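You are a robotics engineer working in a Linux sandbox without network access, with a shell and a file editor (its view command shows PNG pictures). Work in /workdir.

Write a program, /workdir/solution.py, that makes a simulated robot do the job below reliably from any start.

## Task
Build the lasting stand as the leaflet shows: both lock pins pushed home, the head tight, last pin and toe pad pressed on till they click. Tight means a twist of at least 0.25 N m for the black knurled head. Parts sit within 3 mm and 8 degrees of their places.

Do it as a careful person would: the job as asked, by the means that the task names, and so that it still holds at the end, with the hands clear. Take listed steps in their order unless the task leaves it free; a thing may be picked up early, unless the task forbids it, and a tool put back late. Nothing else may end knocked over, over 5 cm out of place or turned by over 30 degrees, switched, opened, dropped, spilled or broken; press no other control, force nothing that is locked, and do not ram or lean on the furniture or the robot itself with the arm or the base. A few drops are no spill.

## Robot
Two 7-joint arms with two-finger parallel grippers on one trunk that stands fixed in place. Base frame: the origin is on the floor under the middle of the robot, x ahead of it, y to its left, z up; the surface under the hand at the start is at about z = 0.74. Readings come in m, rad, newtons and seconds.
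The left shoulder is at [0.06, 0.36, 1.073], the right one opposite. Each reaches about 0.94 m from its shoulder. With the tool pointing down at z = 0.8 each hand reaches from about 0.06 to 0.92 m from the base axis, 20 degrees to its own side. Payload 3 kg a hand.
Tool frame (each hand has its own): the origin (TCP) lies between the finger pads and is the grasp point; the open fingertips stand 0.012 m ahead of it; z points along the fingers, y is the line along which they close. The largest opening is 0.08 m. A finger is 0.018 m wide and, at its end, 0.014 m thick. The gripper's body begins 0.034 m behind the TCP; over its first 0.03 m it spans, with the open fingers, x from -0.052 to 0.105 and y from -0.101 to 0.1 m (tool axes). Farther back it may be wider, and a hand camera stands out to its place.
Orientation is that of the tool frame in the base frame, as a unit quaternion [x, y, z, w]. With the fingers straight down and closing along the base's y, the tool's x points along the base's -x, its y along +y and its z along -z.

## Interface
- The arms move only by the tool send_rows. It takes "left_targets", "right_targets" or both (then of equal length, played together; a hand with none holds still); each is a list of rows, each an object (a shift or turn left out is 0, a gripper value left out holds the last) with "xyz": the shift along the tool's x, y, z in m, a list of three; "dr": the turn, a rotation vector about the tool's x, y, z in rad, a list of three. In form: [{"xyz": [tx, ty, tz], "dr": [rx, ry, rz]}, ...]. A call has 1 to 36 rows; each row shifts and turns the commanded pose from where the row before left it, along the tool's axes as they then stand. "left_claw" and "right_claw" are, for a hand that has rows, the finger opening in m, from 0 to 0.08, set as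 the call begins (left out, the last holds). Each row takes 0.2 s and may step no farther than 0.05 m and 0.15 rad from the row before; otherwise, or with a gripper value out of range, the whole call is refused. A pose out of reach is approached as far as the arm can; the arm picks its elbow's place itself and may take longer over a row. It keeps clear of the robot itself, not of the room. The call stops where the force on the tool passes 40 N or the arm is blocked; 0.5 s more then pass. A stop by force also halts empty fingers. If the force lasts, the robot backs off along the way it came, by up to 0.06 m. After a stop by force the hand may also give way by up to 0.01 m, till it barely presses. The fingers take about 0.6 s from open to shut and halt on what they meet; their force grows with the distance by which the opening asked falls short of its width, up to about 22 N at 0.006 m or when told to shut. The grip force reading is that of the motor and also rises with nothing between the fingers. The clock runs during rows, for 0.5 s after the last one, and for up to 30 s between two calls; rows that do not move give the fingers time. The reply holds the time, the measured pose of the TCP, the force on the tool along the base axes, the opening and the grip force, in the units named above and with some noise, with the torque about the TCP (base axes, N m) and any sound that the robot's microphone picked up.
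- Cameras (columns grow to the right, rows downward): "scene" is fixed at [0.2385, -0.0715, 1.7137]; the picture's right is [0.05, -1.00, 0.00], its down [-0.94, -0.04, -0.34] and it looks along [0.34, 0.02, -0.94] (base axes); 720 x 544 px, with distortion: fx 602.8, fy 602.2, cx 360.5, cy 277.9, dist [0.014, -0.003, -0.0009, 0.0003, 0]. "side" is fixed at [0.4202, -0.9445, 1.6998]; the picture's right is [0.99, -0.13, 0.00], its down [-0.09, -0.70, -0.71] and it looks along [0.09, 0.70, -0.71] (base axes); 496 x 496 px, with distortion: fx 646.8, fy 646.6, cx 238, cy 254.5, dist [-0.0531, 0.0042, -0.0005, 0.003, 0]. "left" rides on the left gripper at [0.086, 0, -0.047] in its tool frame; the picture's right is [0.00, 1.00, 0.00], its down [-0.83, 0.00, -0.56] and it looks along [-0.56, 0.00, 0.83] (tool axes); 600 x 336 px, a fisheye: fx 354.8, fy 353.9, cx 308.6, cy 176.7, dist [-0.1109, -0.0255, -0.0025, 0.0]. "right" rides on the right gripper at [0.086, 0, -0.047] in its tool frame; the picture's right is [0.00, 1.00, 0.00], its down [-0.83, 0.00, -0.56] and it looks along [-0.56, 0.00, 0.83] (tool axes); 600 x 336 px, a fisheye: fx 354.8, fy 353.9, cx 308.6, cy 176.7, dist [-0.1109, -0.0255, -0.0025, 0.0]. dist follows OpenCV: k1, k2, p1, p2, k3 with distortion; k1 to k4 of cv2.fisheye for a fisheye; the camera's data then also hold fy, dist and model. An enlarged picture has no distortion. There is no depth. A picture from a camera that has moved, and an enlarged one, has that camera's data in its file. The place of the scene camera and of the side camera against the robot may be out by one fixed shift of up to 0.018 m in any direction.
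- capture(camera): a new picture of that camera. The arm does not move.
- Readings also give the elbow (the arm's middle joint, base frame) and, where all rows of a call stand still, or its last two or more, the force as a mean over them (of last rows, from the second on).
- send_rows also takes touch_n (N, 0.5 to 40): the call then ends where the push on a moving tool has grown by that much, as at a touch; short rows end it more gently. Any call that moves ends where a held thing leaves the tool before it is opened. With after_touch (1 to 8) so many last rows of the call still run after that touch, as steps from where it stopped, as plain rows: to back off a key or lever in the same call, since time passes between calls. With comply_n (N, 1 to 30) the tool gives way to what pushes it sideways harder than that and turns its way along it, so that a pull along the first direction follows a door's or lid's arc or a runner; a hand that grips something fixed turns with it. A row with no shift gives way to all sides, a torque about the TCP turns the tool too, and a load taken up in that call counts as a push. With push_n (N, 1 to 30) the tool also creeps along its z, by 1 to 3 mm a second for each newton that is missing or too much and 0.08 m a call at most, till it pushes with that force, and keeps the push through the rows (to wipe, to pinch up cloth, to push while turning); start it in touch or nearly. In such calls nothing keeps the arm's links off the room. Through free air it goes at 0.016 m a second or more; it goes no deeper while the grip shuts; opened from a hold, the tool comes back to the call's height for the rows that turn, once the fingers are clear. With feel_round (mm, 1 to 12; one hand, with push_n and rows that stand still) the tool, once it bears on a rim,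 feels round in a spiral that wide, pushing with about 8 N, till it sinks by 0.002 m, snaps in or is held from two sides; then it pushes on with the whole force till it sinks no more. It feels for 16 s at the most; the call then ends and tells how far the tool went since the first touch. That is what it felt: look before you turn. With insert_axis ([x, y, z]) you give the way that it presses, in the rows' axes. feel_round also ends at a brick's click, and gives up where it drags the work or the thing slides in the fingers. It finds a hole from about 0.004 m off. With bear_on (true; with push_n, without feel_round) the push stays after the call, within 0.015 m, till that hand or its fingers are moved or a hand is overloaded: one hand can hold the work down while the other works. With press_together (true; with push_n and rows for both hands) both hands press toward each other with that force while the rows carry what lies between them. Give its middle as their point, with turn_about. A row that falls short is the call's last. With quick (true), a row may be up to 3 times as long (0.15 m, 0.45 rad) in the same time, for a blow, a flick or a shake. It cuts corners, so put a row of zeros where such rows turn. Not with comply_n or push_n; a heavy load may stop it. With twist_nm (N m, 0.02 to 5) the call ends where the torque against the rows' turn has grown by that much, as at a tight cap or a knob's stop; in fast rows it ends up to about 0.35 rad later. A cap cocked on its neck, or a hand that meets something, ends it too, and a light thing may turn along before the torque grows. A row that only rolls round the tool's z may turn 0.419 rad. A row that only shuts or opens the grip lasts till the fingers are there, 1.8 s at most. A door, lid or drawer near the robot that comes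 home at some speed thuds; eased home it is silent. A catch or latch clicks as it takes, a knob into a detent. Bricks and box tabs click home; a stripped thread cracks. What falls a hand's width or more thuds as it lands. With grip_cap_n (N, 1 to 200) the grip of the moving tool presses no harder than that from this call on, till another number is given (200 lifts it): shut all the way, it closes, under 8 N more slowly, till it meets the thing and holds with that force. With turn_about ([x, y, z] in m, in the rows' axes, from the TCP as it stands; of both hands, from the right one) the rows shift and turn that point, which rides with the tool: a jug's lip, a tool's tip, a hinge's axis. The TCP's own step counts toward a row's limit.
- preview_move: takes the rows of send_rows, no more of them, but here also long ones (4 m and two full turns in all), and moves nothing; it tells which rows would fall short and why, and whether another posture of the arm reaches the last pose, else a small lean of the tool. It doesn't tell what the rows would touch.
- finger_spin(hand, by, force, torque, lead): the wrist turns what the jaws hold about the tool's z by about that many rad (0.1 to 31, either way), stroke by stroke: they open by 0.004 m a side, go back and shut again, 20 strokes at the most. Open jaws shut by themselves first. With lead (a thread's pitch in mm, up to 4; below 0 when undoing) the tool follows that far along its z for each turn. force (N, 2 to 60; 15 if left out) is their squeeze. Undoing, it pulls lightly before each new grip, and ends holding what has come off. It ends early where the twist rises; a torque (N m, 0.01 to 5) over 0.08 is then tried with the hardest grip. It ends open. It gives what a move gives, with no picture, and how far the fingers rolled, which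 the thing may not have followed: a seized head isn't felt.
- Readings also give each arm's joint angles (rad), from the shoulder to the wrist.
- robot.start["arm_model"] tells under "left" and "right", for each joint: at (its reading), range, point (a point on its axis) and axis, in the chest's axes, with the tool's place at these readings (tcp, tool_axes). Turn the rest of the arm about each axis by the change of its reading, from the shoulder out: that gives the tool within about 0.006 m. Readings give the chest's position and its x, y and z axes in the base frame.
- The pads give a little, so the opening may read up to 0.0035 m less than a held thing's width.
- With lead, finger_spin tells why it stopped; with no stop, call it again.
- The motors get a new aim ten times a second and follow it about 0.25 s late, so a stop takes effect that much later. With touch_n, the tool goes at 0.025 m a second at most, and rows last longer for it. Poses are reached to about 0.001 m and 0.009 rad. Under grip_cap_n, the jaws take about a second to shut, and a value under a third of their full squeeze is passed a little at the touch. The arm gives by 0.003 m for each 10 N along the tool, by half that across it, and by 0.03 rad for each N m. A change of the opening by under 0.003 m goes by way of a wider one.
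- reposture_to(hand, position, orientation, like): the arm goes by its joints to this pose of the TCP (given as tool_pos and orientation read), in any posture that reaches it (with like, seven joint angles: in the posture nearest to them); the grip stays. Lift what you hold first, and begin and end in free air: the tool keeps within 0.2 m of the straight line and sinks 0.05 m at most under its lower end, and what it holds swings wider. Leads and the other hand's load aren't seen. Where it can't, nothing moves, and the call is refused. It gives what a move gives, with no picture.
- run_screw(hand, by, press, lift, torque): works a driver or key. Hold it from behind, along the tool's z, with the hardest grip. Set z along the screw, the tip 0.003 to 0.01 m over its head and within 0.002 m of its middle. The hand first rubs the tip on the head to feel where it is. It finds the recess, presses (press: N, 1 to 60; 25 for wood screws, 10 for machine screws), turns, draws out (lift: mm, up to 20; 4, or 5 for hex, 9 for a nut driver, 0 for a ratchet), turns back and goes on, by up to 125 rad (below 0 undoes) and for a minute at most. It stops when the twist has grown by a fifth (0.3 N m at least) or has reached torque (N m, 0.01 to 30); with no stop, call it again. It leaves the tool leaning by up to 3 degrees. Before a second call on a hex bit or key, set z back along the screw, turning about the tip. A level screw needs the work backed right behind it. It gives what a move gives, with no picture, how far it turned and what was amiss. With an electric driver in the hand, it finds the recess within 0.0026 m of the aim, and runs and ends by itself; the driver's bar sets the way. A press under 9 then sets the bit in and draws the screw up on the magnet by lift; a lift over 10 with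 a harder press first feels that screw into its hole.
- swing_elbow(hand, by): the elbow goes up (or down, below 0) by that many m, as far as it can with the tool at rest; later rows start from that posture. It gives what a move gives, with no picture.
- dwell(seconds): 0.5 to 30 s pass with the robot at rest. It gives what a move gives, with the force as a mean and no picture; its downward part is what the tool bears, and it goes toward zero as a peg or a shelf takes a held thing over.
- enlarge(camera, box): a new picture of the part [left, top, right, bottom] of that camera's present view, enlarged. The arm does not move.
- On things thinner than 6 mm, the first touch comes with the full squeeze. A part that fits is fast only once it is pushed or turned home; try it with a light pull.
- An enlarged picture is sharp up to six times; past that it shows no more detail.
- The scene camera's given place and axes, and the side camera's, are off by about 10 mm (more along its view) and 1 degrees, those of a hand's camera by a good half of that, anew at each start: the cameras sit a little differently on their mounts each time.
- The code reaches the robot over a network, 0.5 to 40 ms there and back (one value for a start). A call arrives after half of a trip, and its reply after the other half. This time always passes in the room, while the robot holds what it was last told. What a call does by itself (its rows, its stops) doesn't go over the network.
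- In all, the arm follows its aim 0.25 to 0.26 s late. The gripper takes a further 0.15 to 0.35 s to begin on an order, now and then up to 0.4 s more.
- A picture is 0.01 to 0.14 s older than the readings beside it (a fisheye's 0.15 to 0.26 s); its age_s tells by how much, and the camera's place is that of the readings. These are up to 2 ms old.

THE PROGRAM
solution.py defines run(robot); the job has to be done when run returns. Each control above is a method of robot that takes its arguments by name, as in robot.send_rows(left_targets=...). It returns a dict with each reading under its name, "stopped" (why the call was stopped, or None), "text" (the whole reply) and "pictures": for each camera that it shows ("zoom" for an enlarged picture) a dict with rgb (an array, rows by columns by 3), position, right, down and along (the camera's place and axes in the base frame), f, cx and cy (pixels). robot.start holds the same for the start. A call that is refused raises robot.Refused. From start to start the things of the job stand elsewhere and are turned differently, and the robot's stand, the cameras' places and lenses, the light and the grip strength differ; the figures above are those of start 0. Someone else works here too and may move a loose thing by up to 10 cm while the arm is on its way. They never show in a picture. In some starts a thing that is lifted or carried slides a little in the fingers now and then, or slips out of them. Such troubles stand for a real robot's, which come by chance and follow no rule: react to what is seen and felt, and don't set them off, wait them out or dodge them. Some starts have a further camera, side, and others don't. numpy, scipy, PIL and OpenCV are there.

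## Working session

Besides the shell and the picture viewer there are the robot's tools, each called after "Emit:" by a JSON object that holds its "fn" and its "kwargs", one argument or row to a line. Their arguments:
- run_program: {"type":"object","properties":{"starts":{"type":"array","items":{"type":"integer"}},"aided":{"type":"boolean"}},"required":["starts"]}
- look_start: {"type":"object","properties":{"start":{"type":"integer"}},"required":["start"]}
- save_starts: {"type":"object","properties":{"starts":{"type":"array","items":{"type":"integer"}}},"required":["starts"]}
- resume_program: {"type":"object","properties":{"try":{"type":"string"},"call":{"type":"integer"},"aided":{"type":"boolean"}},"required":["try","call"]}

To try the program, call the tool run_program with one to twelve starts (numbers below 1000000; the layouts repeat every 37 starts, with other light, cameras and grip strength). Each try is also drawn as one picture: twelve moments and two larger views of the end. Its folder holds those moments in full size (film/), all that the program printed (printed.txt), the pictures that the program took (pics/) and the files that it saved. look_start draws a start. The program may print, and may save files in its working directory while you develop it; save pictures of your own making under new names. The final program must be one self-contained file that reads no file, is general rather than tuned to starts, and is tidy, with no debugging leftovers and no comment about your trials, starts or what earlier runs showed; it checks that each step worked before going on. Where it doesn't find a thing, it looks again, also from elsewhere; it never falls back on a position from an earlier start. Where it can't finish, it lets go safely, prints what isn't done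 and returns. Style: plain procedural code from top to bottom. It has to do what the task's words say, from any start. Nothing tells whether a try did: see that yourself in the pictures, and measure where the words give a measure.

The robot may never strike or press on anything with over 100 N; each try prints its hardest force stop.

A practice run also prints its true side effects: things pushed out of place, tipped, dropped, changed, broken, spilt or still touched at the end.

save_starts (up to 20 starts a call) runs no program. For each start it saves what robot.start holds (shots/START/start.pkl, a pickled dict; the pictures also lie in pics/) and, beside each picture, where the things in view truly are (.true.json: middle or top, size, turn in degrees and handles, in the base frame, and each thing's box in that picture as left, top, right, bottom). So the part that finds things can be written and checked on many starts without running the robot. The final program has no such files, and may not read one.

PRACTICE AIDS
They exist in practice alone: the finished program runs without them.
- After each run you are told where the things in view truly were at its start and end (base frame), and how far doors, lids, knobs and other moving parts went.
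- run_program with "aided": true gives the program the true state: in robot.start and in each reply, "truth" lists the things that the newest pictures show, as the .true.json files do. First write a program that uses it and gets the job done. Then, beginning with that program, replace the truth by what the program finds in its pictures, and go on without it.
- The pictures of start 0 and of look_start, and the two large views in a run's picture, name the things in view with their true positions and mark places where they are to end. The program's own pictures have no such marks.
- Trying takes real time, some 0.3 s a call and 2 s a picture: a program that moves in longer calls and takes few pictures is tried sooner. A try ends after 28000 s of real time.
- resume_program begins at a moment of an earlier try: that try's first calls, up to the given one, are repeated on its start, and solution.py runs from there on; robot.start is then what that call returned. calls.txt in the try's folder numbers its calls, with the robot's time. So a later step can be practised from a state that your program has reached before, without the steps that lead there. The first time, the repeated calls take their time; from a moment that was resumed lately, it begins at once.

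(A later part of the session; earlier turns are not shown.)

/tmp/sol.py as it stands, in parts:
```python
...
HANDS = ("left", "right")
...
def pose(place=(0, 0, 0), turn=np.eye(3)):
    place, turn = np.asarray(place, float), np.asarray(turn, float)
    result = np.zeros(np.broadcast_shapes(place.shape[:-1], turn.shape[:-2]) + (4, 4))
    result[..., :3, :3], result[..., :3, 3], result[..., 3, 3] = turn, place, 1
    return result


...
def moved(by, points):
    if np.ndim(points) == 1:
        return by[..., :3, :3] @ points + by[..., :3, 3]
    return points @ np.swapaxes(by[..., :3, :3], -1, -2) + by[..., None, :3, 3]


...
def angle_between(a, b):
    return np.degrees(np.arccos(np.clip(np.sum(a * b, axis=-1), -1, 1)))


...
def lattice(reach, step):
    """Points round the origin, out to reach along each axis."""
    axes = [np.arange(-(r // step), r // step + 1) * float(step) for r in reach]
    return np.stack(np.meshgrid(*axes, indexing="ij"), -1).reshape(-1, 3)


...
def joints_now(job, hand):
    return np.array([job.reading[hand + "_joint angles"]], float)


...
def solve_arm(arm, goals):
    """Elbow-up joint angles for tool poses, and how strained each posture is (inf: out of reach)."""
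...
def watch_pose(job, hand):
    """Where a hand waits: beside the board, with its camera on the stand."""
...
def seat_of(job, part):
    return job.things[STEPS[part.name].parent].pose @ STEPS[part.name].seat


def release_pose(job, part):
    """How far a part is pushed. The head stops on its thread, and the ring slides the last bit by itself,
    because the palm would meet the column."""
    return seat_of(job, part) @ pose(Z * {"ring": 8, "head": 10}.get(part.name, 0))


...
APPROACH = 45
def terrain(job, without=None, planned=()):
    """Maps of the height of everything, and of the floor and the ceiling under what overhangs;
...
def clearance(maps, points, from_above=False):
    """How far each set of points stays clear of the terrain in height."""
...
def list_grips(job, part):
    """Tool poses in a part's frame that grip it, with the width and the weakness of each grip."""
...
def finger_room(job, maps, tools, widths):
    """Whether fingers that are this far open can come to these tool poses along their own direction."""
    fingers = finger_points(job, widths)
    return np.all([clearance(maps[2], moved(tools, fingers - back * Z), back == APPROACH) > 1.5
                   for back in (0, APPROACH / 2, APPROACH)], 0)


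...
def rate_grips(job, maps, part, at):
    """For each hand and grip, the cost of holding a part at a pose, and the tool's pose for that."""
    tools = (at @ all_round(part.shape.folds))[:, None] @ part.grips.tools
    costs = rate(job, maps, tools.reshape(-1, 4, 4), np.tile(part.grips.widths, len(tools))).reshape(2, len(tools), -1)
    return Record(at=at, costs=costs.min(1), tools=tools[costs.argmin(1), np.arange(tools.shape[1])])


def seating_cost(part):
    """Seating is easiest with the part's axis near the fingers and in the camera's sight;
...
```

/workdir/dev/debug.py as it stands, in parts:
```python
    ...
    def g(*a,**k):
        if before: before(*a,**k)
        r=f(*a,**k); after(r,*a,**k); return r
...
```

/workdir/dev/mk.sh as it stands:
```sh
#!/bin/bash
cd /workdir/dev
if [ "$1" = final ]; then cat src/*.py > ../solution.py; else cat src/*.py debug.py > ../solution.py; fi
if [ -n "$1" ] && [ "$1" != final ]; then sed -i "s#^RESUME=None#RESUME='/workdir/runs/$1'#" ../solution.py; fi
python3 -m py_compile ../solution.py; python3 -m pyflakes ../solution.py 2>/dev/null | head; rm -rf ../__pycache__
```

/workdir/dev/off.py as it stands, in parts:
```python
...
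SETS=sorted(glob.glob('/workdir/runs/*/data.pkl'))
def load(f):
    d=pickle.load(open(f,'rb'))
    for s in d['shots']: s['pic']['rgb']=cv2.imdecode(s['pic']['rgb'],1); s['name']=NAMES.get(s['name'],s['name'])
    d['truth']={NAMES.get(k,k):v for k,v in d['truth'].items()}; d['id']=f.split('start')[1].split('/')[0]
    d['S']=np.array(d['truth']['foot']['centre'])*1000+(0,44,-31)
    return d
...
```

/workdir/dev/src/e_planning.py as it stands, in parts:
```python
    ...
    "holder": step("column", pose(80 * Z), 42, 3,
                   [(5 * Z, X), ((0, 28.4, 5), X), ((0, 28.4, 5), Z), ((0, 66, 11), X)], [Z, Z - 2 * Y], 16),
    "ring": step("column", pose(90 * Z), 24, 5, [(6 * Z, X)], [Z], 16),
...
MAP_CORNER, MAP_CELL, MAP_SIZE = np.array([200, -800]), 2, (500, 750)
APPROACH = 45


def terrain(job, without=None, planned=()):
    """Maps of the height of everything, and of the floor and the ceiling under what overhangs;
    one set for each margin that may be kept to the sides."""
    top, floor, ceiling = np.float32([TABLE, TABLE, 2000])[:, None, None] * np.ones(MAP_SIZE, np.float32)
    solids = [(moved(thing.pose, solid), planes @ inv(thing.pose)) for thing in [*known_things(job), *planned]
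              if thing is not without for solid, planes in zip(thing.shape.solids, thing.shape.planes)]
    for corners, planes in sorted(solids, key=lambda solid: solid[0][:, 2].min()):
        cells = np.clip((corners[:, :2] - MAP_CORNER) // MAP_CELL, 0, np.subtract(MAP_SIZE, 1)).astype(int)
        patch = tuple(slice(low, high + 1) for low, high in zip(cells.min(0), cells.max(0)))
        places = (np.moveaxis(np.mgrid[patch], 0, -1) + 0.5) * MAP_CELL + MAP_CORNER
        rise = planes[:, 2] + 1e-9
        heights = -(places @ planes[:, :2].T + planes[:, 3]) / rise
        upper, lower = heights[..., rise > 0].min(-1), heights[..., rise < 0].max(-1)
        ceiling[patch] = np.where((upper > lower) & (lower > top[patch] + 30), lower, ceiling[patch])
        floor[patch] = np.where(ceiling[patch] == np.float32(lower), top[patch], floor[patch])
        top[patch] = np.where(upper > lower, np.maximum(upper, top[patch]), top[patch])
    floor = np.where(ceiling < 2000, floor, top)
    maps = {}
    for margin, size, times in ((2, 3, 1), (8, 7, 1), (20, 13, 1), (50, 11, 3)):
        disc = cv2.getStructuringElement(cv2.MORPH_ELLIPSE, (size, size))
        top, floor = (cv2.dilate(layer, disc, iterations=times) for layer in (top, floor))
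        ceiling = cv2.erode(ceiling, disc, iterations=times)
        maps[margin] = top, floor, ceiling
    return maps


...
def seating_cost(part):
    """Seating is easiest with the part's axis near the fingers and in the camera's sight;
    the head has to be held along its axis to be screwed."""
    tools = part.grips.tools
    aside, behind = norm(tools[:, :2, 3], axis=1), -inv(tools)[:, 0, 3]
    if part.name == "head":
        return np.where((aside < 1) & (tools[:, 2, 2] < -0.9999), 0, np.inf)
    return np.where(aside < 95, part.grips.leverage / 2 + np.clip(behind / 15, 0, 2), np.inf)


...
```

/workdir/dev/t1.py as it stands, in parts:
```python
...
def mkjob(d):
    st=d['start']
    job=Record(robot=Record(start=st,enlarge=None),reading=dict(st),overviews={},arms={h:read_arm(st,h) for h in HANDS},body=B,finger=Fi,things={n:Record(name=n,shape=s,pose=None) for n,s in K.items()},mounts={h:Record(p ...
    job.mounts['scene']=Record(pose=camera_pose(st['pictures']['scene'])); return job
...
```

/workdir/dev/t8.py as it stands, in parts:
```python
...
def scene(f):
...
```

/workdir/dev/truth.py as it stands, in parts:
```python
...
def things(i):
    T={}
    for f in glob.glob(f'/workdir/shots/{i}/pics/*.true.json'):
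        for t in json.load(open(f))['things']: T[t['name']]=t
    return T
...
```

View /workdir/start0/pics/000_scene.png

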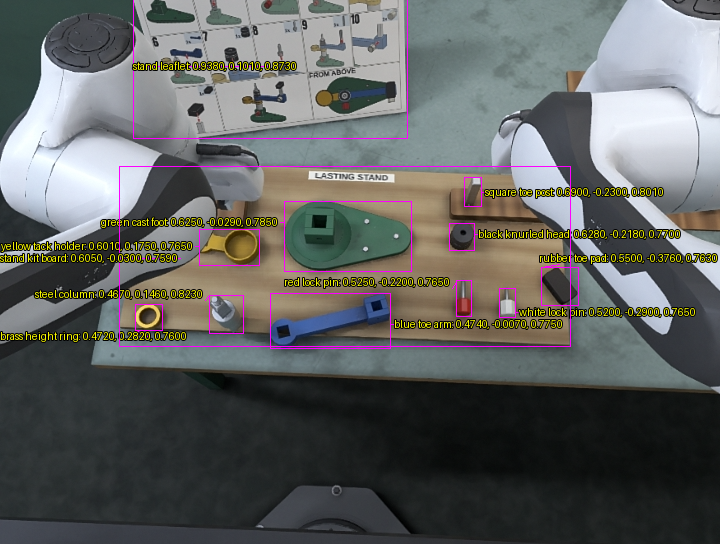

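View /tmp/m.png

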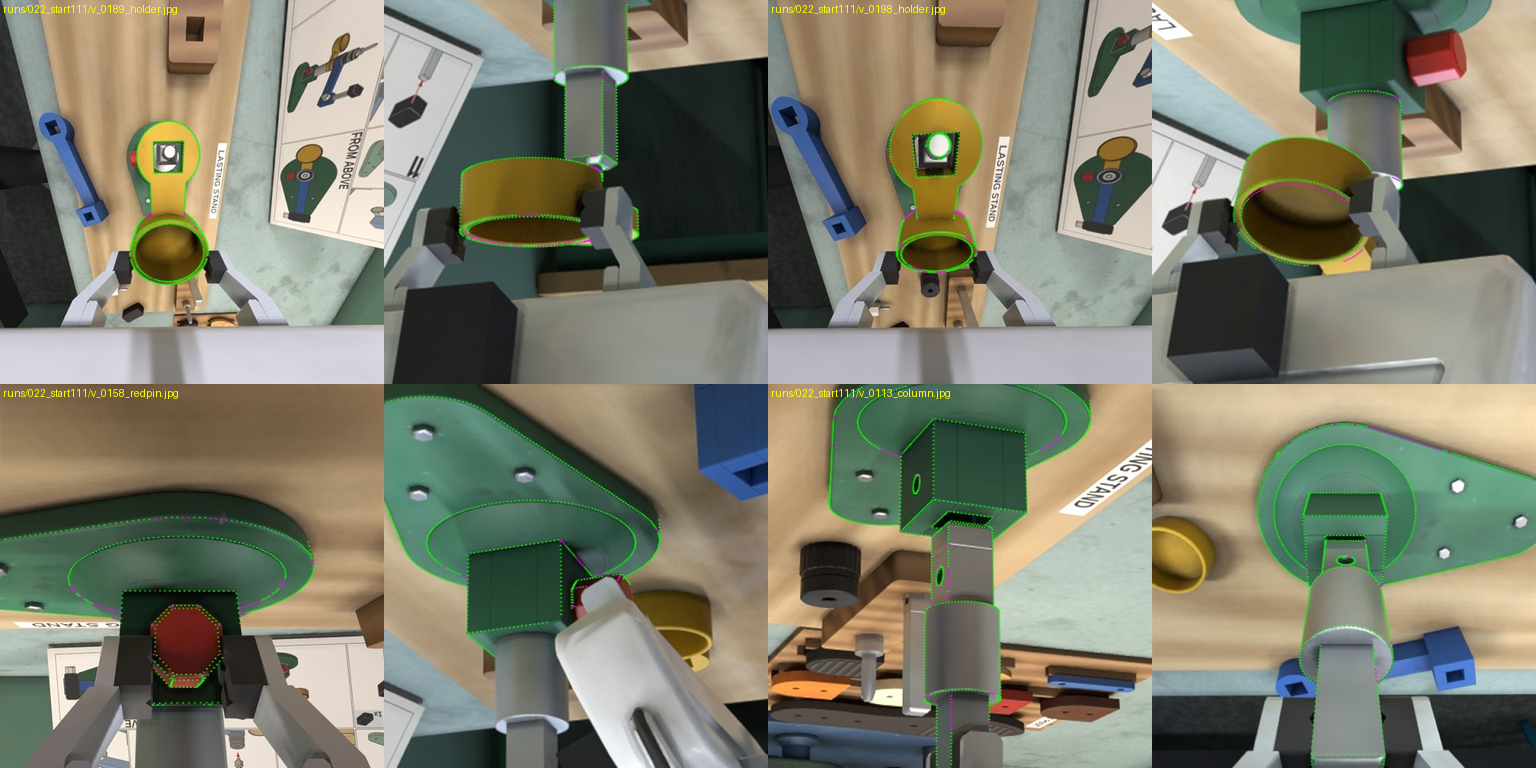

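```bash
cd /workdir/dev && export OMP_NUM_THREADS=1 OPENBLAS_NUM_THREADS=1 && cat off.py | head -50 && cat > t10.py <<'E'
from t8 import *
def why(job,maps,tools,widths):
    tilt, slant = angle_between(tools[:, :3, 2], -Z), np.abs(tools[:, 2, 1])
    fit = np.flatnonzero((tilt < 63) & (slant < 0.45)); o=[len(tools),len(fit)]
    for spare in (0, 7):
        fit = fit[finger_room(job, maps, tools[fit], widths[fit] + spare)]; o.append(len(fit))
    for back in (0, APPROACH):
        fit = fit[clearance(maps[8], moved(tools[fit], job.body.skin - back * Z), True) > 4]; o.append(len(fit))
    return o
for f in SETS[::5]:
    d,job=scene(f)
    for n in ('column','red pin'): t=job.things[n]; t.pose=seat_of(job,t); t.seated=True
    t=job.things['holder']; maps=terrain(job,t); g=t.grips
    st,se=(rate_grips(job,maps,t,at) for at in (t.pose,release_pose(job,t))); sc=seating_cost(t)
    print(d['id'],d['S'],t.pose[:3,3],t.pose[:3,1])
    for lo,hi in ((0,15),(15,30),(30,48),(48,70)):
        k=(g.widths>lo)&(g.widths<=hi)
        if not k.any(): continue
        tot=(st.costs+se.costs+sc+g.weakness)[:,k]; h,i=np.unravel_index(np.argmin(tot),tot.shape); i=np.flatnonzero(k)[i]
        print('  w',lo,why(job,maps,t.pose@g.tools[k],g.widths[k]),why(job,maps,release_pose(job,t)@g.tools[k],g.widths[k]),'best %.1f'%tot.min(),h,g.tools[i][:3,3].round(),g.tools[i][:3,2].round(2),'st %.1f se %.1f lev %.1f weak %.1f'%(st.costs[h,i],se.costs[h,i],sc[i],g.weakness[i]))
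E
python3 t10.py
```

```text
import glob,pickle,sys,time,types,os
import numpy as np,cv2
np.set_printoptions(precision=2,suppress=True,linewidth=170)
def build():
    return ''.join(open(f).read() for f in sorted(glob.glob('/workdir/dev/src/*.py')))
open('/tmp/sol%d'%os.getpid(),'w').write(build()); os.rename('/tmp/sol%d'%os.getpid(),'/tmp/sol.py'); sys.dont_write_bytecode=True; sys.path.insert(0,'/tmp')
import sol
from sol import *
from e0 import sheet
NAMES={'steel column':'column','red lock pin':'red pin','yellow tack holder':'holder','brass height ring':'ring','blue toe arm':'arm','black knurled head':'head','steel last pin':'last pin','square toe post':'post','white lock pin':'white pin','rubber toe pad':'pad','green cast foot':'foot','stand leaflet':'leaflet'}
SETS=sorted(glob.glob('/workdir/runs/*/data.pkl'))
def load(f):
    d=pickle.load(open(f,'rb'))
    for s in d['shots']: s['pic']['rgb']=cv2.imdecode(s['pic']['rgb'],1); s['name']=NAMES.get(s['name'],s['name'])
    d['truth']={NAMES.get(k,k):v for k,v in d['truth'].items()}; d['id']=f.split('start')[1].split('/')[0]
    d['S']=np.array(d['truth']['foot']['centre'])*1000+(0,44,-31)
    return d
def view_of(job,s):
    job.reading.update(s['reading']); old=job.robot.enlarge; job.robot.enlarge=lambda **k:dict(pictures=dict(zoom=s['pic']))
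    v=look(job,[s['cam']],s['p'].astype(float),s['rad']); job.robot.enlarge=old
    return v
def views_of(job,d,name,cam=None): return [v for s in d['shots'] if s['name'].startswith(name) and cam in(None,s['cam']) for v in view_of(job,s)]
def draw(job,v,things,size=500,text=''):
    k=size/max(v.rgb.shape); im=cv2.resize(v.rgb,None,fx=k,fy=k,interpolation=cv2.INTER_CUBIC)
    for t in things:
        p,a,m,u,l=match_edges(v,t,visible_edges(job,v,t)); px=to_pixels(v,moved(inv(eye_of(v)),p))
        for q,e in zip(px,u): cv2.circle(im,tuple(np.round(((q+.5)*k-.5)*16).astype(int)),6,(0,255,0) if e<max(.6,v.grain) else (255,0,255),-1,cv2.LINE_AA,4)
    cv2.putText(im,text,(3,14),0,.5,(255,255,0),1)
    return im
column 4914 1.9; red pin 1103 0.1; holder 4398 1.3; ring 1124 0.2; arm 4675 2.3; head 1397 0.2; last pin 1525 0.3; post 3911 0.6; white pin 1272 0.1; pad 2989 0.3; 34 [775. 115. 754.] [847.96 433.27 754.54] [-0.17 -0.98 -0.01]
  w 0 [532, 0, 0, 0, 0, 0] [532, 0, 0, 0, 0, 0] best inf 0 [-18.  23.   5.] [1. 0. 0.] st inf se inf lev 4.4 weak 4.4
  w 15 [231, 88, 32, 32, 29, 29] [231, 88, 88, 88, 2, 2] best 11.2 0 [ 0. 30. 20.] [ 0.   -0.09 -1.  ] st 0.5 se 1.9 lev 3.5 weak 5.4
  w 30 [1518, 574, 200, 196, 169, 169] [1518, 574, 574, 574, 110, 110] best inf 0 [ 0. -5. 20.] [ 0.  0. -1.] st 1.0 se inf lev 0.3 weak 13.2
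  w 48 [2117, 907, 546, 542, 362, 362] [2117, 907, 907, 907, 637, 637] best 9.5 0 [ 0. 67. 17.] [ 0.   -0.17 -0.98] st 0.2 se 0.4 lev 5.5 weak 3.3
22 [775.  65. 754.] [635.85 342.21 754.32] [ 0.36 -0.93 -0.01]
  w 0 [532, 0, 0, 0, 0, 0] [532, 0, 0, 0, 0, 0] best inf 0 [-18.  23.   5.] [1. 0. 0.] st inf se inf lev 4.4 weak 4.4
  w 15 [231, 88, 36, 36, 33, 33] [231, 88, 88, 88, 2, 2] best 11.1 0 [ 0. 30. 20.] [ 0.   -0.09 -1.  ] st 0.0 se 2.2 lev 3.5 weak 5.4
  w 30 [1518, 574, 131, 131, 123, 123] [1518, 574, 574, 574, 112, 112] best inf 0 [ 0. -5. 20.] [ 0.  0. -1.] st inf se inf lev 0.3 weak 13.2
  w 48 [2117, 907, 579, 579, 438, 438] [2117, 907, 907, 907, 637, 637] best 9.6 0 [ 0. 68. 17.] [ 0.   -0.26 -0.97] st 0.2 se 0.5 lev 5.6 weak 3.4
6 [725. 165. 754.] [662.6  271.56 754.02] [-0.51  0.86 -0.01]
  w 0 [532, 0, 0, 0, 0, 0] [532, 0, 0, 0, 0, 0] best inf 0 [-18.  23.   5.] [1. 0. 0.] st inf se inf lev 4.4 weak 4.4
  w 15 [231, 88, 36, 36, 19, 19] [231, 88, 88, 88, 2, 2] best 11.8 0 [ 0. 30. 20.] [ 0.   -0.09 -1.  ] st 0.0 se 1.0 lev 5.4 weak 5.4
  w 30 [1518, 574, 125, 125, 70, 70] [1518, 574, 574, 574, 110, 110] best inf 0 [ 0. -5. 20.] [ 0.  0. -1.] st 0.0 se inf lev 0.3 weak 13.2
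  w 48 [2117, 907, 577, 577, 419, 414] [2117, 907, 907, 907, 637, 637] best 9.3 0 [ 0. 68. 17.] [ 0.   -0.26 -0.97] st 0.2 se 0.2 lev 5.6 weak 3.4
```

```bash
cd /workdir && grep -n -i "holder" runs/01[0-8]_start74/solution.py runs/009_start74/solution.py | cut -c1-330 | sort -u -t: -k3 | head -20; grep -i -A8 "holder" runs/01[0-2]_start74/printed.txt | cut -c1-220 | head -50
```

```text
runs/011_start74/solution.py:63:    pick(robot,h,G,.02,'holder')
runs/010_start74/solution.py:70:    pick(robot,h,G,.045,'holder')
runs/011_start74/solution.py:65:    put(robot,h,at(rot('z',-179.9)@DOWN,0,92.5,102+19),D,63,'holder'); leave(robot,h,.02)
runs/010_start74/solution.py:72:    put(robot,h,at(rot('z',89.9)@DOWN,0,29,102+14),D,63,'holder'); feel(robot,h,D,5); leave(robot,h,.045)
runs/010_start74/printed.txt:at holder 83.3 [-21.2 168.7  35.6] F [-4.7, 1.7, 5.7] M [0.05, -0.14, 0.07] op 0.0444 0.0 ['stops so far: 1, the hardest at 47 N', 'stopped in row 1 (left hand): the force on the tool passed 
runs/010_start74/printed.txt-claw 84.5 [-21.3 167.8  35.1] F [1.0, -0.2, -0.3] M [0.03, -0.04, -0.04] op 0.0 20.6 ['stops so far: 1, the hardest at 47 N']
runs/010_start74/printed.txt-lifted 89.4 [-23.  168.  275.9] F [-0.8, 1.0, 0.4] M [-0.02, 0.0, -0.02] op 0.0 20.8 ['stops so far: 1, the hardest at 47 N']
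runs/010_start74/printed.txt-lost 90.4 [-23.  167.9 275.7] F [0.0, 0.0, -0.7] M [0.0, 0.01, -0.01] op 0.0 20.2 ['stops so far: 1, the hardest at 47 N']
runs/010_start74/printed.txt-lost 91.5 [-23.  167.9 275.7] F [-0.5, 1.0, 0.1] M [-0.01, -0.02, -0.01] op 0.0 21.0 ['stops so far: 1, the hardest at 47 N']
runs/010_start74/printed.txt-lost 92.5 [-23.  167.9 275.7] F [0.8, 0.2, 1.1] M [-0.01, 0.01, 0.02] op 0.0 20.6 ['stops so far: 1, the hardest at 47 N']
--
runs/011_start74/printed.txt:at holder 86.0 [-33.6 107.9  18.3] F [0.2, -0.3, 0.5] M [0.01, 0.0, -0.01] op 0.02 0.0 ['stops so far: 2, the hardest at 60 N']
runs/011_start74/printed.txt-claw 87.2 [-33.5 107.8  18.3] F [0.5, -0.3, -0.7] M [-0.05, -0.03, 0.01] op 0.0041 37.3 ['stops so far: 2, the hardest at 60 N']
runs/011_start74/printed.txt-lifted 89.1 [-32.7 106.9  59.4] F [0.5, -0.4, -1.3] M [-0.06, 0.03, 0.0] op 0.0042 36.9 ['left hand out of reach, approached as far as the arm can: row 7 (row 7: the arm would meet the other 
runs/011_start74/printed.txt-goal [  0.   92.5 121. ]
runs/011_start74/printed.txt-over 101.8 [ -1.4  95.8 172.7] F [0.3, -0.8, -1.1] M [0.01, -0.01, -0.01] op 0.0038 37.4 ['left hand out of reach, approached as far as the arm can: row 24 (row 24: the arm would meet the oth
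runs/011_start74/printed.txt-touch 103.3 [ -0.3  95.2 162.1] F [1.5, 1.9, 1.4] M [-0.16, 0.01, 0.1] op 0.004 36.8 ['stops so far: 2, the hardest at 60 N', 'stopped in row 2 (left hand): the force on the tool changed by a
runs/011_start74/printed.txt-claw 104.4 [ -1.6  94.9 160.8] F [0.1, 0.3, -0.2] M [0.03, 0.01, 0.0] op 0.0201 0.0 ['stops so far: 2, the hardest at 60 N']
runs/011_start74/printed.txt-at ring 117.9 [-153.2  267.3   17.5] F [-0.2, 0.0, -1.0] M [0.01, -0.01, 0.02] op 0.06 0.0 ['stops so far: 2, the hardest at 60 N']
runs/011_start74/printed.txt-claw 119.5 [-153.3  267.2   17.3] F [-0.5, 0.1, 0.0] M [0.0, -0.02, 0.02] op 0.0394 36.9 ['stops so far: 2, the hardest at 60 N']
--
runs/012_start74/printed.txt:at holder 81.3 [-31.7 105.1  19.3] F [0.3, -0.5, 0.6] M [0.03, 0.05, 0.06] op 0.0197 0.1 []
runs/012_start74/printed.txt-claw 82.5 [-31.7 105.2  19. ] F [0.1, -1.1, 0.1] M [0.01, -0.01, -0.02] op 0.004 37.1 []
runs/012_start74/printed.txt-lifted 87.6 [-30.6 105.6 276.4] F [-0.7, 0.0, -1.2] M [-0.02, 0.03, 0.03] op 0.0039 37.1 []
runs/012_start74/printed.txt-goal [  0.   92.5 121. ]
runs/012_start74/printed.txt-over 99.4 [ -0.3  92.9 184. ] F [-0.9, -0.1, -1.6] M [0.04, 0.0, -0.02] op 0.0039 36.6 []
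runs/012_start74/printed.txt-touch 102.7 [  0.6  91.3 125.3] F [-0.9, 0.8, 1.6] M [-0.15, 0.02, -0.04] op 0.004 36.8 ['stopped in row 4 (left hand): the force on the tool changed by as much as was asked; the commanded po
runs/012_start74/printed.txt-claw 103.8 [  0.   91.8 125.9] F [-0.1, -0.3, 1.1] M [-0.13, 0.0, 0.01] op 0.0199 0.0 []
runs/012_start74/printed.txt-at ring 119.3 [-152.7  267.1   18.3] F [0.4, 0.1, 0.1] M [-0.01, -0.01, -0.01] op 0.0601 0.0 []
runs/012_start74/printed.txt-claw 120.9 [-152.8  267.2   18.3] F [-1.2, 0.7, 0.2] M [0.01, -0.01, 0.02] op 0.039 36.9 []
```

```bash
cd /workdir/dev && export OMP_NUM_THREADS=1 OPENBLAS_NUM_THREADS=1 && python3 - <<'E'
import re
p='src/e_planning.py'; s=open(p).read()
s=s.replace("APPROACH = 45\n","APPROACH = 45\nPALM = lattice((20, 100, 0), 10) - 34 * Z\n")
s=s.replace("((2, 3, 1), (8, 7, 1), (20, 13, 1), (50, 11, 3))","((2, 3, 1), (4, 3, 1), (8, 5, 1), (20, 13, 1), (50, 11, 3))")
s=s.replace("""    for back in (0, APPROACH):
        fit = fit[clearance(maps[8], moved(tools[fit], job.body.skin - back * Z), True) > 4]
""","""    for points, margin in ((PALM, 4), (job.body.skin[job.body.skin[:, 2] < -42], 8)):
        for back in (0, APPROACH):
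            fit = fit[clearance(maps[margin], moved(tools[fit], points - back * Z), True) > 4]
""")
s=s.replace("part.grips.leverage / 2 +","part.grips.leverage ** 2 / 10 +")
open(p,'w').write(s)
s=open('t10.py').read()
s=s.replace("""    for back in (0, APPROACH):
        fit = fit[clearance(maps[8], moved(tools[fit], job.body.skin - back * Z), True) > 4]; o.append(len(fit))""","""    for points, margin in ((PALM, 4), (job.body.skin[job.body.skin[:, 2] < -42], 8)):
        fit = fit[clearance(maps[margin], moved(tools[fit], points), True) > 4]; o.append(len(fit))""")
open('t10.py','w').write(s)
E
python3 t10.py
```

```text
column 4914 1.8; red pin 1103 0.1; holder 4398 1.1; ring 1124 0.1; arm 4675 2.3; head 1397 0.2; last pin 1525 0.2; post 3911 0.5; white pin 1272 0.1; pad 2989 0.3; 34 [775. 115. 754.] [847.96 433.27 754.54] [-0.17 -0.98 -0.01]
  w 0 [532, 0, 0, 0, 0, 0] [532, 0, 0, 0, 0, 0] best inf 0 [-18.  23.   5.] [1. 0. 0.] st inf se inf lev 4.7 weak 4.4
  w 15 [231, 88, 32, 32, 32, 29] [231, 88, 88, 88, 8, 5] best 11.2 0 [ 0. 29. 17.] [ 0.   -0.09 -1.  ] st 0.5 se 1.9 lev 4.4 weak 4.5
  w 30 [1518, 574, 200, 196, 196, 169] [1518, 574, 574, 574, 149, 148] best inf 0 [ 0. -5. 20.] [ 0.  0. -1.] st 1.0 se inf lev 0.0 weak 13.2
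  w 48 [2117, 907, 546, 542, 506, 362] [2117, 907, 907, 907, 901, 637] best 15.7 0 [ 0. 67. 17.] [ 0.   -0.09 -1.  ] st 0.2 se 0.8 lev 11.5 weak 3.3
22 [775.  65. 754.] [635.85 342.21 754.32] [ 0.36 -0.93 -0.01]
  w 0 [532, 0, 0, 0, 0, 0] [532, 0, 0, 0, 0, 0] best inf 0 [-18.  23.   5.] [1. 0. 0.] st inf se inf lev 4.7 weak 4.4
  w 15 [231, 88, 36, 36, 36, 33] [231, 88, 88, 88, 8, 5] best 11.1 0 [ 0. 29. 17.] [ 0.   -0.09 -1.  ] st 0.0 se 2.2 lev 4.4 weak 4.5
  w 30 [1518, 574, 131, 131, 131, 123] [1518, 574, 574, 574, 147, 146] best inf 0 [ 0. -5. 20.] [ 0.  0. -1.] st inf se inf lev 0.0 weak 13.2
  w 48 [2117, 907, 579, 579, 579, 438] [2117, 907, 907, 907, 901, 637] best 15.8 0 [ 0. 67. 17.] [ 0.   -0.09 -1.  ] st 0.0 se 1.1 lev 11.5 weak 3.3
6 [725. 165. 754.] [662.6  271.56 754.02] [-0.51  0.86 -0.01]
  w 0 [532, 0, 0, 0, 0, 0] [532, 0, 0, 0, 0, 0] best inf 0 [-18.  23.   5.] [1. 0. 0.] st inf se inf lev 4.7 weak 4.4
  w 15 [231, 88, 36, 36, 32, 19] [231, 88, 88, 88, 8, 5] best 11.8 0 [ 0. 29. 17.] [ 0.   -0.09 -1.  ] st 0.0 se 1.0 lev 6.3 weak 4.5
  w 30 [1518, 574, 125, 125, 125, 70] [1518, 574, 574, 574, 149, 148] best inf 0 [ 0. -5. 20.] [ 0.  0. -1.] st 0.0 se inf lev 0.0 weak 13.2
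  w 48 [2117, 907, 577, 577, 548, 419] [2117, 907, 907, 907, 901, 637] best 16.2 0 [ 0. 68. 17.] [ 0.   -0.26 -0.97] st 0.2 se 0.2 lev 12.4 weak 3.4
```

```bash
cd /workdir/dev && export OMP_NUM_THREADS=1 OPENBLAS_NUM_THREADS=1 && sed -i 's/\[(5 \* Z, X), ((0, 28.4, 5), X), ((0, 28.4, 5), Z)/[(6 * Z, X), ((0, 28.4, 6), X), ((0, 28.4, 5), Z)/' src/e_planning.py && python3 t10.py | grep "w 15" && ./mk.sh
```

```text
  w 15 [241, 92, 44, 44, 44, 38] [241, 92, 92, 92, 14, 9] best 11.0 0 [ 0. 29. 15.] [ 0.   -0.09 -1.  ] st 1.5 se 1.9 lev 3.8 weak 3.8
  w 15 [241, 92, 44, 44, 44, 40] [241, 92, 92, 92, 14, 9] best 9.8 0 [ 0. 29. 15.] [ 0.   -0.09 -1.  ] st 0.0 se 2.2 lev 3.8 weak 3.8
  w 15 [241, 92, 44, 44, 38, 24] [241, 92, 92, 92, 14, 9] best 11.6 0 [ 0. 29. 18.] [ 0.   -0.09 -1.  ] st 0.0 se 1.0 lev 6.0 weak 4.5
```

Emit:
{"fn": "run_program", "kwargs": {
  "starts": [111,112]
}}

```text
start 111: the program ran to its end; ended at 359 s after 313 calls; force stops 0; side effects: none; picture: runs/024_start111/film.png
truly, at the start (base frame, m): steel column middle [0.467, 0.146, 0.823], turned 48.0 degrees; red lock pin middle [0.525, -0.22, 0.765], turned -90.0 degrees; yellow tack holder middle [0.601, 0.175, 0.765], turned 82.0 degrees; brass height ring middle [0.472, 0.282, 0.76], turned -149.0 degrees; blue toe arm middle [0.474, -0.007, 0.775], turned -74.0 degrees; square toe post middle [0.69, -0.23, 0.801], turned -90.0 degrees; white lock pin middle [0.52, -0.29, 0.765], turned -90.0 degrees; black knurled head middle [0.628, -0.218, 0.77], turned -131.0 degrees; steel last pin middle [0.69, -0.33, 0.792], turned -90.0 degrees; rubber toe pad middle [0.55, -0.376, 0.763], turned 124.0 degrees; green cast foot middle [0.625, -0.029, 0.785],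 turned -90.0 degrees; stand leaflet middle [0.938, 0.101, 0.873], turned -79.0 degrees; stand kit board middle [0.605, -0.03, 0.759], turned -90.0 degrees; black heel top piece middle [0.708, -0.457, 0.759], turned 0.0 degrees; left-foot cork filler middle [0.814, -0.456, 0.757], turned 0.0 degrees
truly, at the end (base frame, m): steel column middle [0.625, 0.016, 0.845], turned 91.0 degrees; red lock pin middle [0.606, 0.015, 0.799], turned -88.0 degrees; yellow tack holder middle [0.625, 0.053, 0.865], turned -89.0 degrees; brass height ring middle [0.625, 0.016, 0.873], turned -112.0 degrees; blue toe arm middle [0.474, -0.007, 0.775], turned -74.0 degrees; square toe post middle [0.69, -0.23, 0.801], turned -90.0 degrees; white lock pin middle [0.52, -0.29, 0.765], turned -90.0 degrees; black knurled head middle [0.628, -0.218, 0.77], turned -131.0 degrees; steel last pin middle [0.69, -0.33, 0.792], turned -90.0 degrees; rubber toe pad middle [0.55, -0.376, 0.763], turned 124.0 degrees; orange heel lift middle [0.703, -0.538, 0.758], turned 0.0 degrees; black heel top piece middle [0.708, -0.457, 0.759], turned 0.0 degrees
Not done: ring, arm, head, last pin, post, white pin, pad

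start 112: the program ran to its end; ended at 257 s after 288 calls; force stops 0; side effects: none; picture: runs/024_start112/film.png
truly, at the start (base frame, m): steel column middle [0.543, 0.239, 0.823], turned -29.0 degrees; red lock pin middle [0.525, -0.12, 0.765], turned -90.0 degrees; yellow tack holder middle [0.575, 0.35, 0.765], turned -47.0 degrees; brass height ring middle [0.717, 0.424, 0.76], turned 155.0 degrees; blue toe arm middle [0.504, 0.089, 0.775], turned 75.0 degrees; square toe post middle [0.69, -0.13, 0.801], turned -90.0 degrees; white lock pin middle [0.52, -0.19, 0.765], turned -90.0 degrees; black knurled head middle [0.778, -0.078, 0.756], turned -66.0 degrees; steel last pin middle [0.69, -0.23, 0.792], turned -90.0 degrees; rubber toe pad middle [0.489, -0.248, 0.763], turned -71.0 degrees; green cast foot middle [0.625, 0.071, 0.785], turned -90.0 degrees; black heel top piece middle [0.707, -0.357, 0.759], turned 0.0 degrees; stand kit board middle [0.605, 0.07, 0.759], turned -90.0 degrees; stand leaflet middle [0.878, 0.208, 0.873], turned -90.0 degrees; left-foot cork filler middle [0.814, -0.356, 0.757], turned 0.0 degrees; orange heel lift middle [0.703, -0.438, 0.758], turned 0.0 degrees
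truly, at the end (base frame, m): steel column middle [0.625, 0.115, 0.845], turned -90.0 degrees; red lock pin middle [0.525, -0.12, 0.765], turned -90.0 degrees; yellow tack holder middle [0.575, 0.35, 0.765], turned -47.0 degrees; brass height ring middle [0.717, 0.424, 0.76], turned 155.0 degrees; blue toe arm middle [0.504, 0.089, 0.775], turned 75.0 degrees; square toe post middle [0.69, -0.13, 0.801], turned -90.0 degrees; white lock pin middle [0.52, -0.19, 0.765], turned -90.0 degrees; black knurled head middle [0.778, -0.078, 0.756], turned -66.0 degrees; steel last pin middle [0.69, -0.23, 0.792], turned -90.0 degrees; rubber toe pad middle [0.489, -0.248, 0.763], turned -71.0 degrees; black heel top piece middle [0.707, -0.357, 0.759], turned 0.0 degrees; orange heel lift middle [0.703, -0.438, 0.758], turned 0.0 degrees; left-foot cork filler middle [0.814, -0.356, 0.757], turned 0.0 degrees; cream heel lift middle [0.783, -0.438, 0.758], turned 0.0 degrees
Not done: red pin, holder, ring, arm, head, last pin, post, white pin, pad
```

```bash
cd /workdir && tail -n +15 runs/024_start111/log.txt | cut -c1-170 | head -90; echo; tail -n +15 runs/024_start112/log.txt | cut -c1-170 | head -50
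```

```text
   47 locate column [-159  131   69] z[ 0. -0.  1.] 0.83
   47 PLAN column right seat [  0.   0. 109.] w18 0>-0 [16. 16.]
  117   pick True 0.85 op 17.90
  123   held sh 0.88 0.90 slid [ 0.  -0.4  0.9] [-0.1 -0.1  0.1] off [56.   1.1  0.3] F [-0.5  0.4 -4.5]
  125   held sh 0.85 0.91 slid [-0.   0.1  0. ] [ 0.1 -0.   0.1] off [41.6  0.3  0.3] F [-0.1 -0.4 -4.9]
  134      send_r r 6 stopped in row 10 (right han F [-0.1  0.1 -4.5] op 17.9 
  134   held sh 0.89 0.91 slid [ 0.1  0.2 -0.1] [ 0.2 -0.1 -0.2] off [1.  0.9 0.5] F [-0.1  0.1 -4.5]
  142 locate column [ 0  0 91] z[ 0. -0.  1.] 0.83
  142 HOME column [0.6 0.2 0.4] 0.85 False real 220
  142 locate red pin [-100 -236   11] z[-0. -1.  0.] 0.86
  142 PLAN red pin left seat [  0.  -10.4  18. ] w22 -30>-30 [16. 16.]
  153   pick True 0.86 op 21.20
  160    travel True left [2.2 0.6 1.8] joints [ 1.3  0.6 -0.7  2.3 -0.4 -0.1  1.2] dev [ 0.6  0.1 -0.6  0.1  1.  -0.3 -0.7]
  160   held sh 0.83 0.82 slid [-0.1 -0.2 -1.2] [-1.2 -0.6  0.3] off [45.2  3.4  1. ] F [-0.6 -0.3 -0.8]
  162   held sh 0.83 0.82 slid [ 0.  0. -0.] [ 0.2 -0.1  0.2] off [38.   0.7  0.2] F [ 0.3  0.3 -0.2]
  164      send_r l 4 stopped in row 8 (left hand) F [-0.9 -0.6  0.1] op 21.2 
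  164   held sh 0.81 0.84 slid [ 0.1 -0.1 -0.1] [-0.2  0.1 -0.1] off [31.5  0.9  0.3] F [-0.9 -0.6  0.1]
  174      send_r l  stopped in row 6 (left hand): it sank and bears again, or is held from two sides; the commanded pose is now the measured one F [ 0.4 -0.3 -0.7] op 21
  174   held sh 0.77 0.86 slid [ 0.1 -0.   0. ] [-0.2 -0.2  0. ] off [0.9 0.6 0.6] F [ 0.4 -0.3 -0.7]
  182 locate red pin [-19   0  45] z[ 0.2 -1.  -0. ] 0.78
  182 HOME red pin [0.5 0.7 2.5] 0.79 False real 272
  182 locate holder [-24 160  10] z[-0. -0.  1.] 0.83
  182 PLAN holder left DOWN [ 0.  74.7 24.2] w56 15>15 [16. 16.]
  202   pick True 0.89 op 55.00
  211   held sh 0.88  slid [ 0.7 -0.2 -0.2] [ 0.2 -0.1  0.9] off  F [-0.6 -0.4 -1. ]
  215      send_r l 3 stopped in row 8 (left hand) F [-0.1 -0.1 -0.4] op 55.0 
  223 locate holder [-90 136  10] z[-0. -0.  1.] 0.79
  223 locate holder [-90 136  10] z[-0. -0.  1.] 0.81
  223 PLAN holder right seat [ 0.  29.4 18. ] w24 6>5 [16. 16.]
  234   pick True 0.88 op 23.60
  236      send_r r  stopped in row 1 (right hand): the held thing left the tool; the commanded pose is now the measured one F [ 0.1 -0.4  0. ] op 0.0 
  236    travel False right [  95.3  627.7 -255.8] joints [ 1.   0.9 -0.2  1.5  0.1  0.9 -0.8] dev [ 1.5  1.2 -0.2 -1.  -0.4 -0.3  1.2]
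  241 locate holder [-90 134  10] z[ 0. -0.  1.] 0.84
  241 locate holder [-91 135  10] z[ 0. -0.  1.] 0.87
  241 PLAN holder right seat [ 0.  29.4 18. ] w24 5>5 [16. 16.]
  253   pick True 0.89 op 23.00
  258   held sh 0.84 0.75 slid [-1.4 -0.3  0.6] [-0.8  2.2 -0.3] off [72.2  1.   1.9] F [-0.7  0.1  0.1]
  261   held sh 0.82 0.82 slid [-0.1 -0.1  0. ] [-0.1  0.   0.2] off [44.9  1.5  0.8] F [ 0.   0.2 -1.6]
  263   held sh 0.82 0.80 slid [ 0.1 -0.1 -0.1] [0.1 0.2 0.1] off [45.5  1.1  0.6] F [ 0.6 -1.1 -0.8]
  265      send_r r 3 stopped in row 8 (right hand F [-0.7  0.  -0.2] op 23.0 
  265   held sh 0.81 0.82 slid [ 0.   0.1 -0. ] [ 0.4 -0.1  0.1] off [39.3  0.7  1. ] F [-0.7  0.  -0.2]
  272      send_r r  stopped in row 6 (right hand): it sank and bears again, or is held from two sides; the commanded pose is now the measured one F [-0.5  0.5 -0.4] op 2
  272   held sh 0.82 0.81 slid [-0.3  0.   0.3] [-0.5 -0.4 -0.3] off [-0.3  0.9  0.3] F [-0.5  0.5 -0.4]
  280 locate holder [ -1  37 112] z[ 0.  -0.1  1. ] 0.81
  280 HOME holder [1.7 0.6 5.3] 0.82 False real 413
  280 locate ring [-153  268    6] z[-0.  0.  1.] 0.79
  280 PLAN ring right seat [ 0.   0.8 15. ] w40 -4>-5 [16. 16.]
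  292   pick True 0.83 op 38.80
  294      send_r r  stopped in row 8 (right hand): the held thing left the tool; the commanded pose is now the measured one F [ 0.2 -0.1  0. ] op 0.0 
  299 locate ring [-151  267    5] z[-0.  0.  1.] 0.83
  299 locate ring [-152  267    5] z[0. 0. 1.] 0.83
  299 PLAN ring right seat [ 0.  0. 15.] w40 -1>0 [16. 16.]
  313   pick False 0.87 op 62.60
  319 locate ring [-152  267    6] z[0. 0. 1.] 0.85
  319 locate ring [-152  267    6] z[0. 0. 1.] 0.82
  319 PLAN ring right seat [ 0.  0. 15.] w40 1>0 [16. 16.]
  331   pick True 0.82 op 39.50
  337   held sh 0.85 0.80 slid [ 3.1 -0.3  0.1] [-1.7  0.7  4.2] off [55.   2.   2.2] F [ 0.5 -0.2  0.1]
  340   held sh 0.86 0.82 slid [ 0.1 -0.1 -0.1] [-0.1  0.1  0.4] off [26.3  0.9  0.4] F [-0.3 -0.2 -0.1]
  347   held sh 0.87 0.79 slid [-0.   0.   0.2] [ 0.3  0.2 -0.1] off [0.  0.5 0.4] F [-0.3 -0.2 -0.2]
  354 locate ring [  46 -285    2] z[0.  0.8 0.6] 0.64
  354 locate ring [  46 -289    2] z[-0.   0.8  0.6] 0.65
  354 NO PLAN ring

   47 fixture tray 0.61 [ 824.  -455.3]
   47 locate column [-83 124  68] z[-0. -0.  1.] 0.78
   47 PLAN column left seat [  0.   0. 109.] w18 0>-0 [16. 16.]
  106    travel True left [-1.3 -0.2  0.1] joints [ 1.2  0.2 -1.   2.4  0.3  0.6 -2. ] dev [ 1.   0.1 -1.   0.   0.3  0.  -0.2]
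  110   pick True 0.72 op 18.00
  116    travel True left [-0.7 -0.3 -0.9] joints [ 1.   0.4 -0.6  1.9  0.3  0.9 -3. ] dev [ 0.6  0.1 -0.6 -0.   0.3  0.  -0.2]
  116   held sh 0.90 0.91 slid [0.3 0.2 0.2] [ 0.   0.5 -0. ] off [52.6  0.6  0.7] F [ 0.1  0.3 -5. ]
  118   held sh 0.90 0.91 slid [-0.1 -0.   0.2] [ 0. -0.  0.] off [43.2  0.7  0.3] F [ 1.3  0.9 -6.3]
  127      send_r l 6 stopped in row 10 (left hand F [-0.5 -0.2 -5. ] op 18.0 
  127   held sh 0.87 0.91 slid [-0.3  0.   0.4] [ 0.4  0.3 -0.4] off [0.3 0.4 0.5] F [-0.5 -0.2 -5. ]
  135 locate column [ 1 -1 91] z[-0.  0.  1.] 0.67
  135 HOME column [0.  0.6 0.4] 0.76 False real 208
  135 fixture tray 0.58 [ 824.  -454.5]
  135 locate red pin [-101 -236   11] z[-1. -0.  0.] 0.79
  135 PLAN red pin right seat [ 0.  -7.4 17.2] w22 -34>-35 [16. 16.]
  147    travel False right [ -2.5 -14.2  13.6] joints [ 2.9 -0.4 -2.4  2.5 -2.1  0.4 -3.6] dev [ 2.3 -0.7 -2.3  0.1  0.   0.2  0. ]
  147   pick False 0.79 op 38.10
  154    travel False right [ 12.1  92.9 -82.5] joints [ 2.4  0.  -2.5  2.5 -2.3 -0.6 -0.7] dev [ 2.6  0.5 -2.5 -0.2 -2.9 -1.6  1.1]
  155    travel False right [ 11.8  92.5 -80.6] joints [ 2.4  0.  -2.5  2.5 -2.3 -0.6 -0.7] dev [ 2.6  0.5 -2.5 -0.2 -2.9 -1.6  1.1]
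  156    travel False right [ 12.2  92.6 -81. ] joints [ 2.4  0.  -2.5  2.5 -2.3 -0.6 -0.7] dev [ 2.6  0.5 -2.5 -0.2 -2.9 -1.6  1.1]
  156 locate red pin [-101 -236   11] z[-1. -0.  0.] 0.75
  156 fixture tray 0.66 [ 823.7 -454.4]
  156 locate red pin [-101 -236   11] z[-1. -0.  0.] 0.75
  156 PLAN red pin right seat [ 0.   5.8 18.9] w22 49>50 [16. 16.]
  160    travel False right [ -6.1 -80.6  90.3] joints [ 2.9 -0.2 -2.4  2.9  0.4 -0.6 -3. ] dev [ 2.2 -0.5 -2.3  0.4  2.7 -1.2 -2.8]
  160   pick False 0.75 op 38.10
  163    travel False right [  8.9  84.9 -74.6] joints [ 2.6  0.1 -2.8  2.5 -2.2 -0.6  0. ] dev [ 2.9  0.6 -2.8 -0.1 -2.8 -1.6  1.9]
  164    travel False right [  7.8  85.5 -74. ] joints [ 2.6  0.1 -2.8  2.5 -2.2 -0.6  0. ] dev [ 2.9  0.6 -2.8 -0.1 -2.8 -1.6  1.9]
  165    travel False right [  7.   84.5 -72.9] joints [ 2.6  0.1 -2.8  2.5 -2.2 -0.6  0. ] dev [ 2.9  0.6 -2.8 -0.1 -2.8 -1.6  1.9]
  165 locate red pin [-101 -236   11] z[-1. -0.  0.] 0.78
  165 fixture tray 0.64 [ 824.2 -453.4]
  165 locate red pin [-101 -236   11] z[-1. -0.  0.] 0.79
  165 PLAN red pin right seat [ 0.   5.8 18.9] w22 49>50 [16. 16.]
  169    travel False right [-10.4 -90.   99.1] joints [ 2.8 -0.1 -2.3  3.   0.3 -0.6 -2.4] dev [ 2.1 -0.4 -2.3  0.5  2.6 -1.2 -2.2]
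  169   pick False 0.79 op 38.10
  171    travel False right [  8.7  86.8 -71.4] joints [ 2.6  0.1 -2.9  2.6 -2.1 -0.6  0.1] dev [ 2.9  0.6 -2.8 -0.1 -2.8 -1.6  2. ]
  172    travel False right [  8.   86.  -70.5] joints [ 2.6  0.1 -2.9  2.6 -2.1 -0.6  0.2] dev [ 2.9  0.6 -2.8 -0.1 -2.8 -1.6  2. ]
  173    travel False right [  6.4  86.  -69.6] joints [ 2.6  0.1 -2.9  2.6 -2.1 -0.6  0.2] dev [ 2.9  0.6 -2.8 -0.1 -2.8 -1.6  2. ]
  173 locate red pin [-101 -236   11] z[-1. -0.  0.] 0.76
  173 fixture tray 0.59 [ 823.8 -454.5]
  173 locate red pin [-101 -236   11] z[-1. -0.  0.] 0.75
  173 PLAN red pin right seat [ 0.  -7.4 17.2] w22 -34>-35 [16. 16.]
  182    travel False right [ -7.6 -43.8  46.9] joints [ 1.7  0.7 -1.3  2.7 -0.9 -0.6 -3.7] dev [ 1.1  0.3 -1.2  0.3  1.3 -0.8  0. ]
  182   pick False 0.75 op 38.10
  187    travel False right [ 13.7  93.7 -80.1] joints [ 2.3  0.  -2.5  2.5 -2.3 -0.6 -0.7] dev [ 2.5  0.5 -2.4 -0.2 -2.9 -1.6  1.2]
  188    travel False right [ 14.7  93.2 -78.8] joints [ 2.3  0.  -2.5  2.5 -2.3 -0.6 -0.6] dev [ 2.5  0.5 -2.4 -0.2 -2.9 -1.6  1.2]
  188    travel False right [ 14.6  93.1 -78.9] joints [ 2.3  0.  -2.5  2.5 -2.3 -0.6 -0.6] dev [ 2.5  0.5 -2.4 -0.2 -2.9 -1.6  1.2]
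  188 locate red pin [-101 -236   11] z[-1. -0.  0.] 0.79
  188 fixture tray 0.65 [ 823.4 -454.5]
  188 locate red pin [-101 -236   11] z[-1. -0.  0.] 0.79
```

```bash
cd /workdir/dev && export OMP_NUM_THREADS=1 OPENBLAS_NUM_THREADS=1 && cat > st.py <<'E'
from t1 import *
def restore(run,name=None,grips=False):
    d='/workdir/runs/'+run; start=pickle.load(open(d+'/start.pkl','rb')); job=mkjob(dict(start=start)); job.overviews=[]
    for t in job.things.values(): t.seated=t.fast=False
    if name:
        s=pickle.load(open(d+'/'+name,'rb')); ov=None
        if isinstance(s,tuple): s,ov=s
        for n,v in s['things'].items(): t=job.things[n]; t.pose,t.seated,t.fast=v
        for k,p in s['mounts'].items(): job.mounts[k].pose=p
        job.reading.update(s['reading']); job.ov=ov
    for n in grips or (): job.things[n].grips=list_grips(job,job.things[n])
    return job
E
python3 - <<'E'
from st import *
for run in ('024_start112','024_start111'):
  for f in sorted(glob.glob('/workdir/runs/%s/st_*.pkl'%run))[:(3 if '112' in run else 20)]:
    job=restore(run,os.path.basename(f))
    print(os.path.basename(f),*[(joints_now(job,h)[0]) for h in HANDS])
  print('  ik',*[solve_arm(job.arms[h],watch_pose(job,h)[None])[0][0] for h in HANDS])
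print(job.arms['left'].limits.T, job.arms['right'].limits.T)
E
grep -n -E " 3(0[6-9]|1[0-4])\.[0-9]" ../runs/024_start111/calls.txt | cut -c1-200; sed -n 1,3p ../runs/024_start111/calls.txt | cut -c1-200
```

```text
st_0047.pkl [ 0.65 -0.61 -1.29  2.29 -0.04  1.17 -1.77] [ 0.66 -0.87 -0.95  2.72 -0.17  0.89 -1.26]
st_0135.pkl [ 0.47 -0.36 -1.18  2.29  0.22  1.18 -1.97] [ 0.66 -0.87 -0.95  2.72 -0.17  0.89 -1.26]
st_0156.pkl [ 0.47 -0.36 -1.18  2.29  0.22  1.17 -1.97] [ 2.36  0.03 -2.54  2.46 -2.29 -0.58 -0.72]
  ik [-0.78 -0.11 -0.    2.26  0.52  1.29 -2.22] [-0.26 -0.51 -0.01  2.68  0.65  1.04 -1.85]
st_0047.pkl [ 0.52 -0.71 -1.03  2.55 -0.04  1.01 -1.57] [ 0.62 -0.82 -1.09  2.56 -0.17  1.01 -1.44]
st_0142.pkl [ 0.52 -0.71 -1.03  2.55 -0.04  1.01 -1.57] [ 0.39 -0.61 -0.87  2.58  0.13  1.   -1.67]
st_0182.pkl [-0.32 -0.33 -0.27  2.48  0.51  1.16 -2.04] [ 0.39 -0.61 -0.87  2.58  0.13  1.   -1.67]
st_0223.pkl [-0.13 -0.35 -0.45  2.48  0.44  1.13 -1.98] [ 0.39 -0.61 -0.87  2.58  0.13  1.   -1.67]
st_0241.pkl [-0.13 -0.35 -0.45  2.48  0.44  1.13 -1.98] [ 0.35 -0.57 -0.84  2.57  0.17  1.01 -1.7 ]
st_0280.pkl [-0.13 -0.35 -0.45  2.48  0.44  1.13 -1.98] [ 0.31 -0.55 -0.79  2.57  0.21  1.01 -1.73]
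st_0299.pkl [-0.13 -0.35 -0.45  2.48  0.44  1.13 -1.98] [ 0.21 -0.5  -0.71  2.56  0.28  1.03 -1.79]
st_0319.pkl [-0.13 -0.35 -0.45  2.48  0.44  1.13 -1.98] [ 0.21 -0.53 -0.71  2.58  0.26  1.03 -1.77]
st_0354.pkl [-0.13 -0.35 -0.45  2.48  0.44  1.13 -1.98] [-0.07 -0.42 -0.45  2.55  0.43  1.08 -1.92]
  ik [-0.6  -0.31 -0.01  2.48  0.58  1.2  -2.1 ] [-0.53 -0.37 -0.01  2.54  0.6   1.16 -2.05]
[[-2.86 -1.73 -2.86  0.1  -2.86 -0.58 -3.65]
 [ 2.86  1.73  2.86  3.04  2.86  3.12  2.08]] [[-2.86 -1.73 -2.86  0.1  -2.86 -0.58 -3.65]
 [ 2.86  1.73  2.86  3.04  2.86  3.12  2.08]]
252:252 307.6 s send_rows
253:253 307.6 s enlarge
254:254 307.6 s enlarge
255:255 310.8 s send_rows
256:256 311.7 s send_rows
257:257 313.8 s send_rows
1 12.0 s send_rows
2 15.3 s send_rows
3 15.3 s enlarge
```

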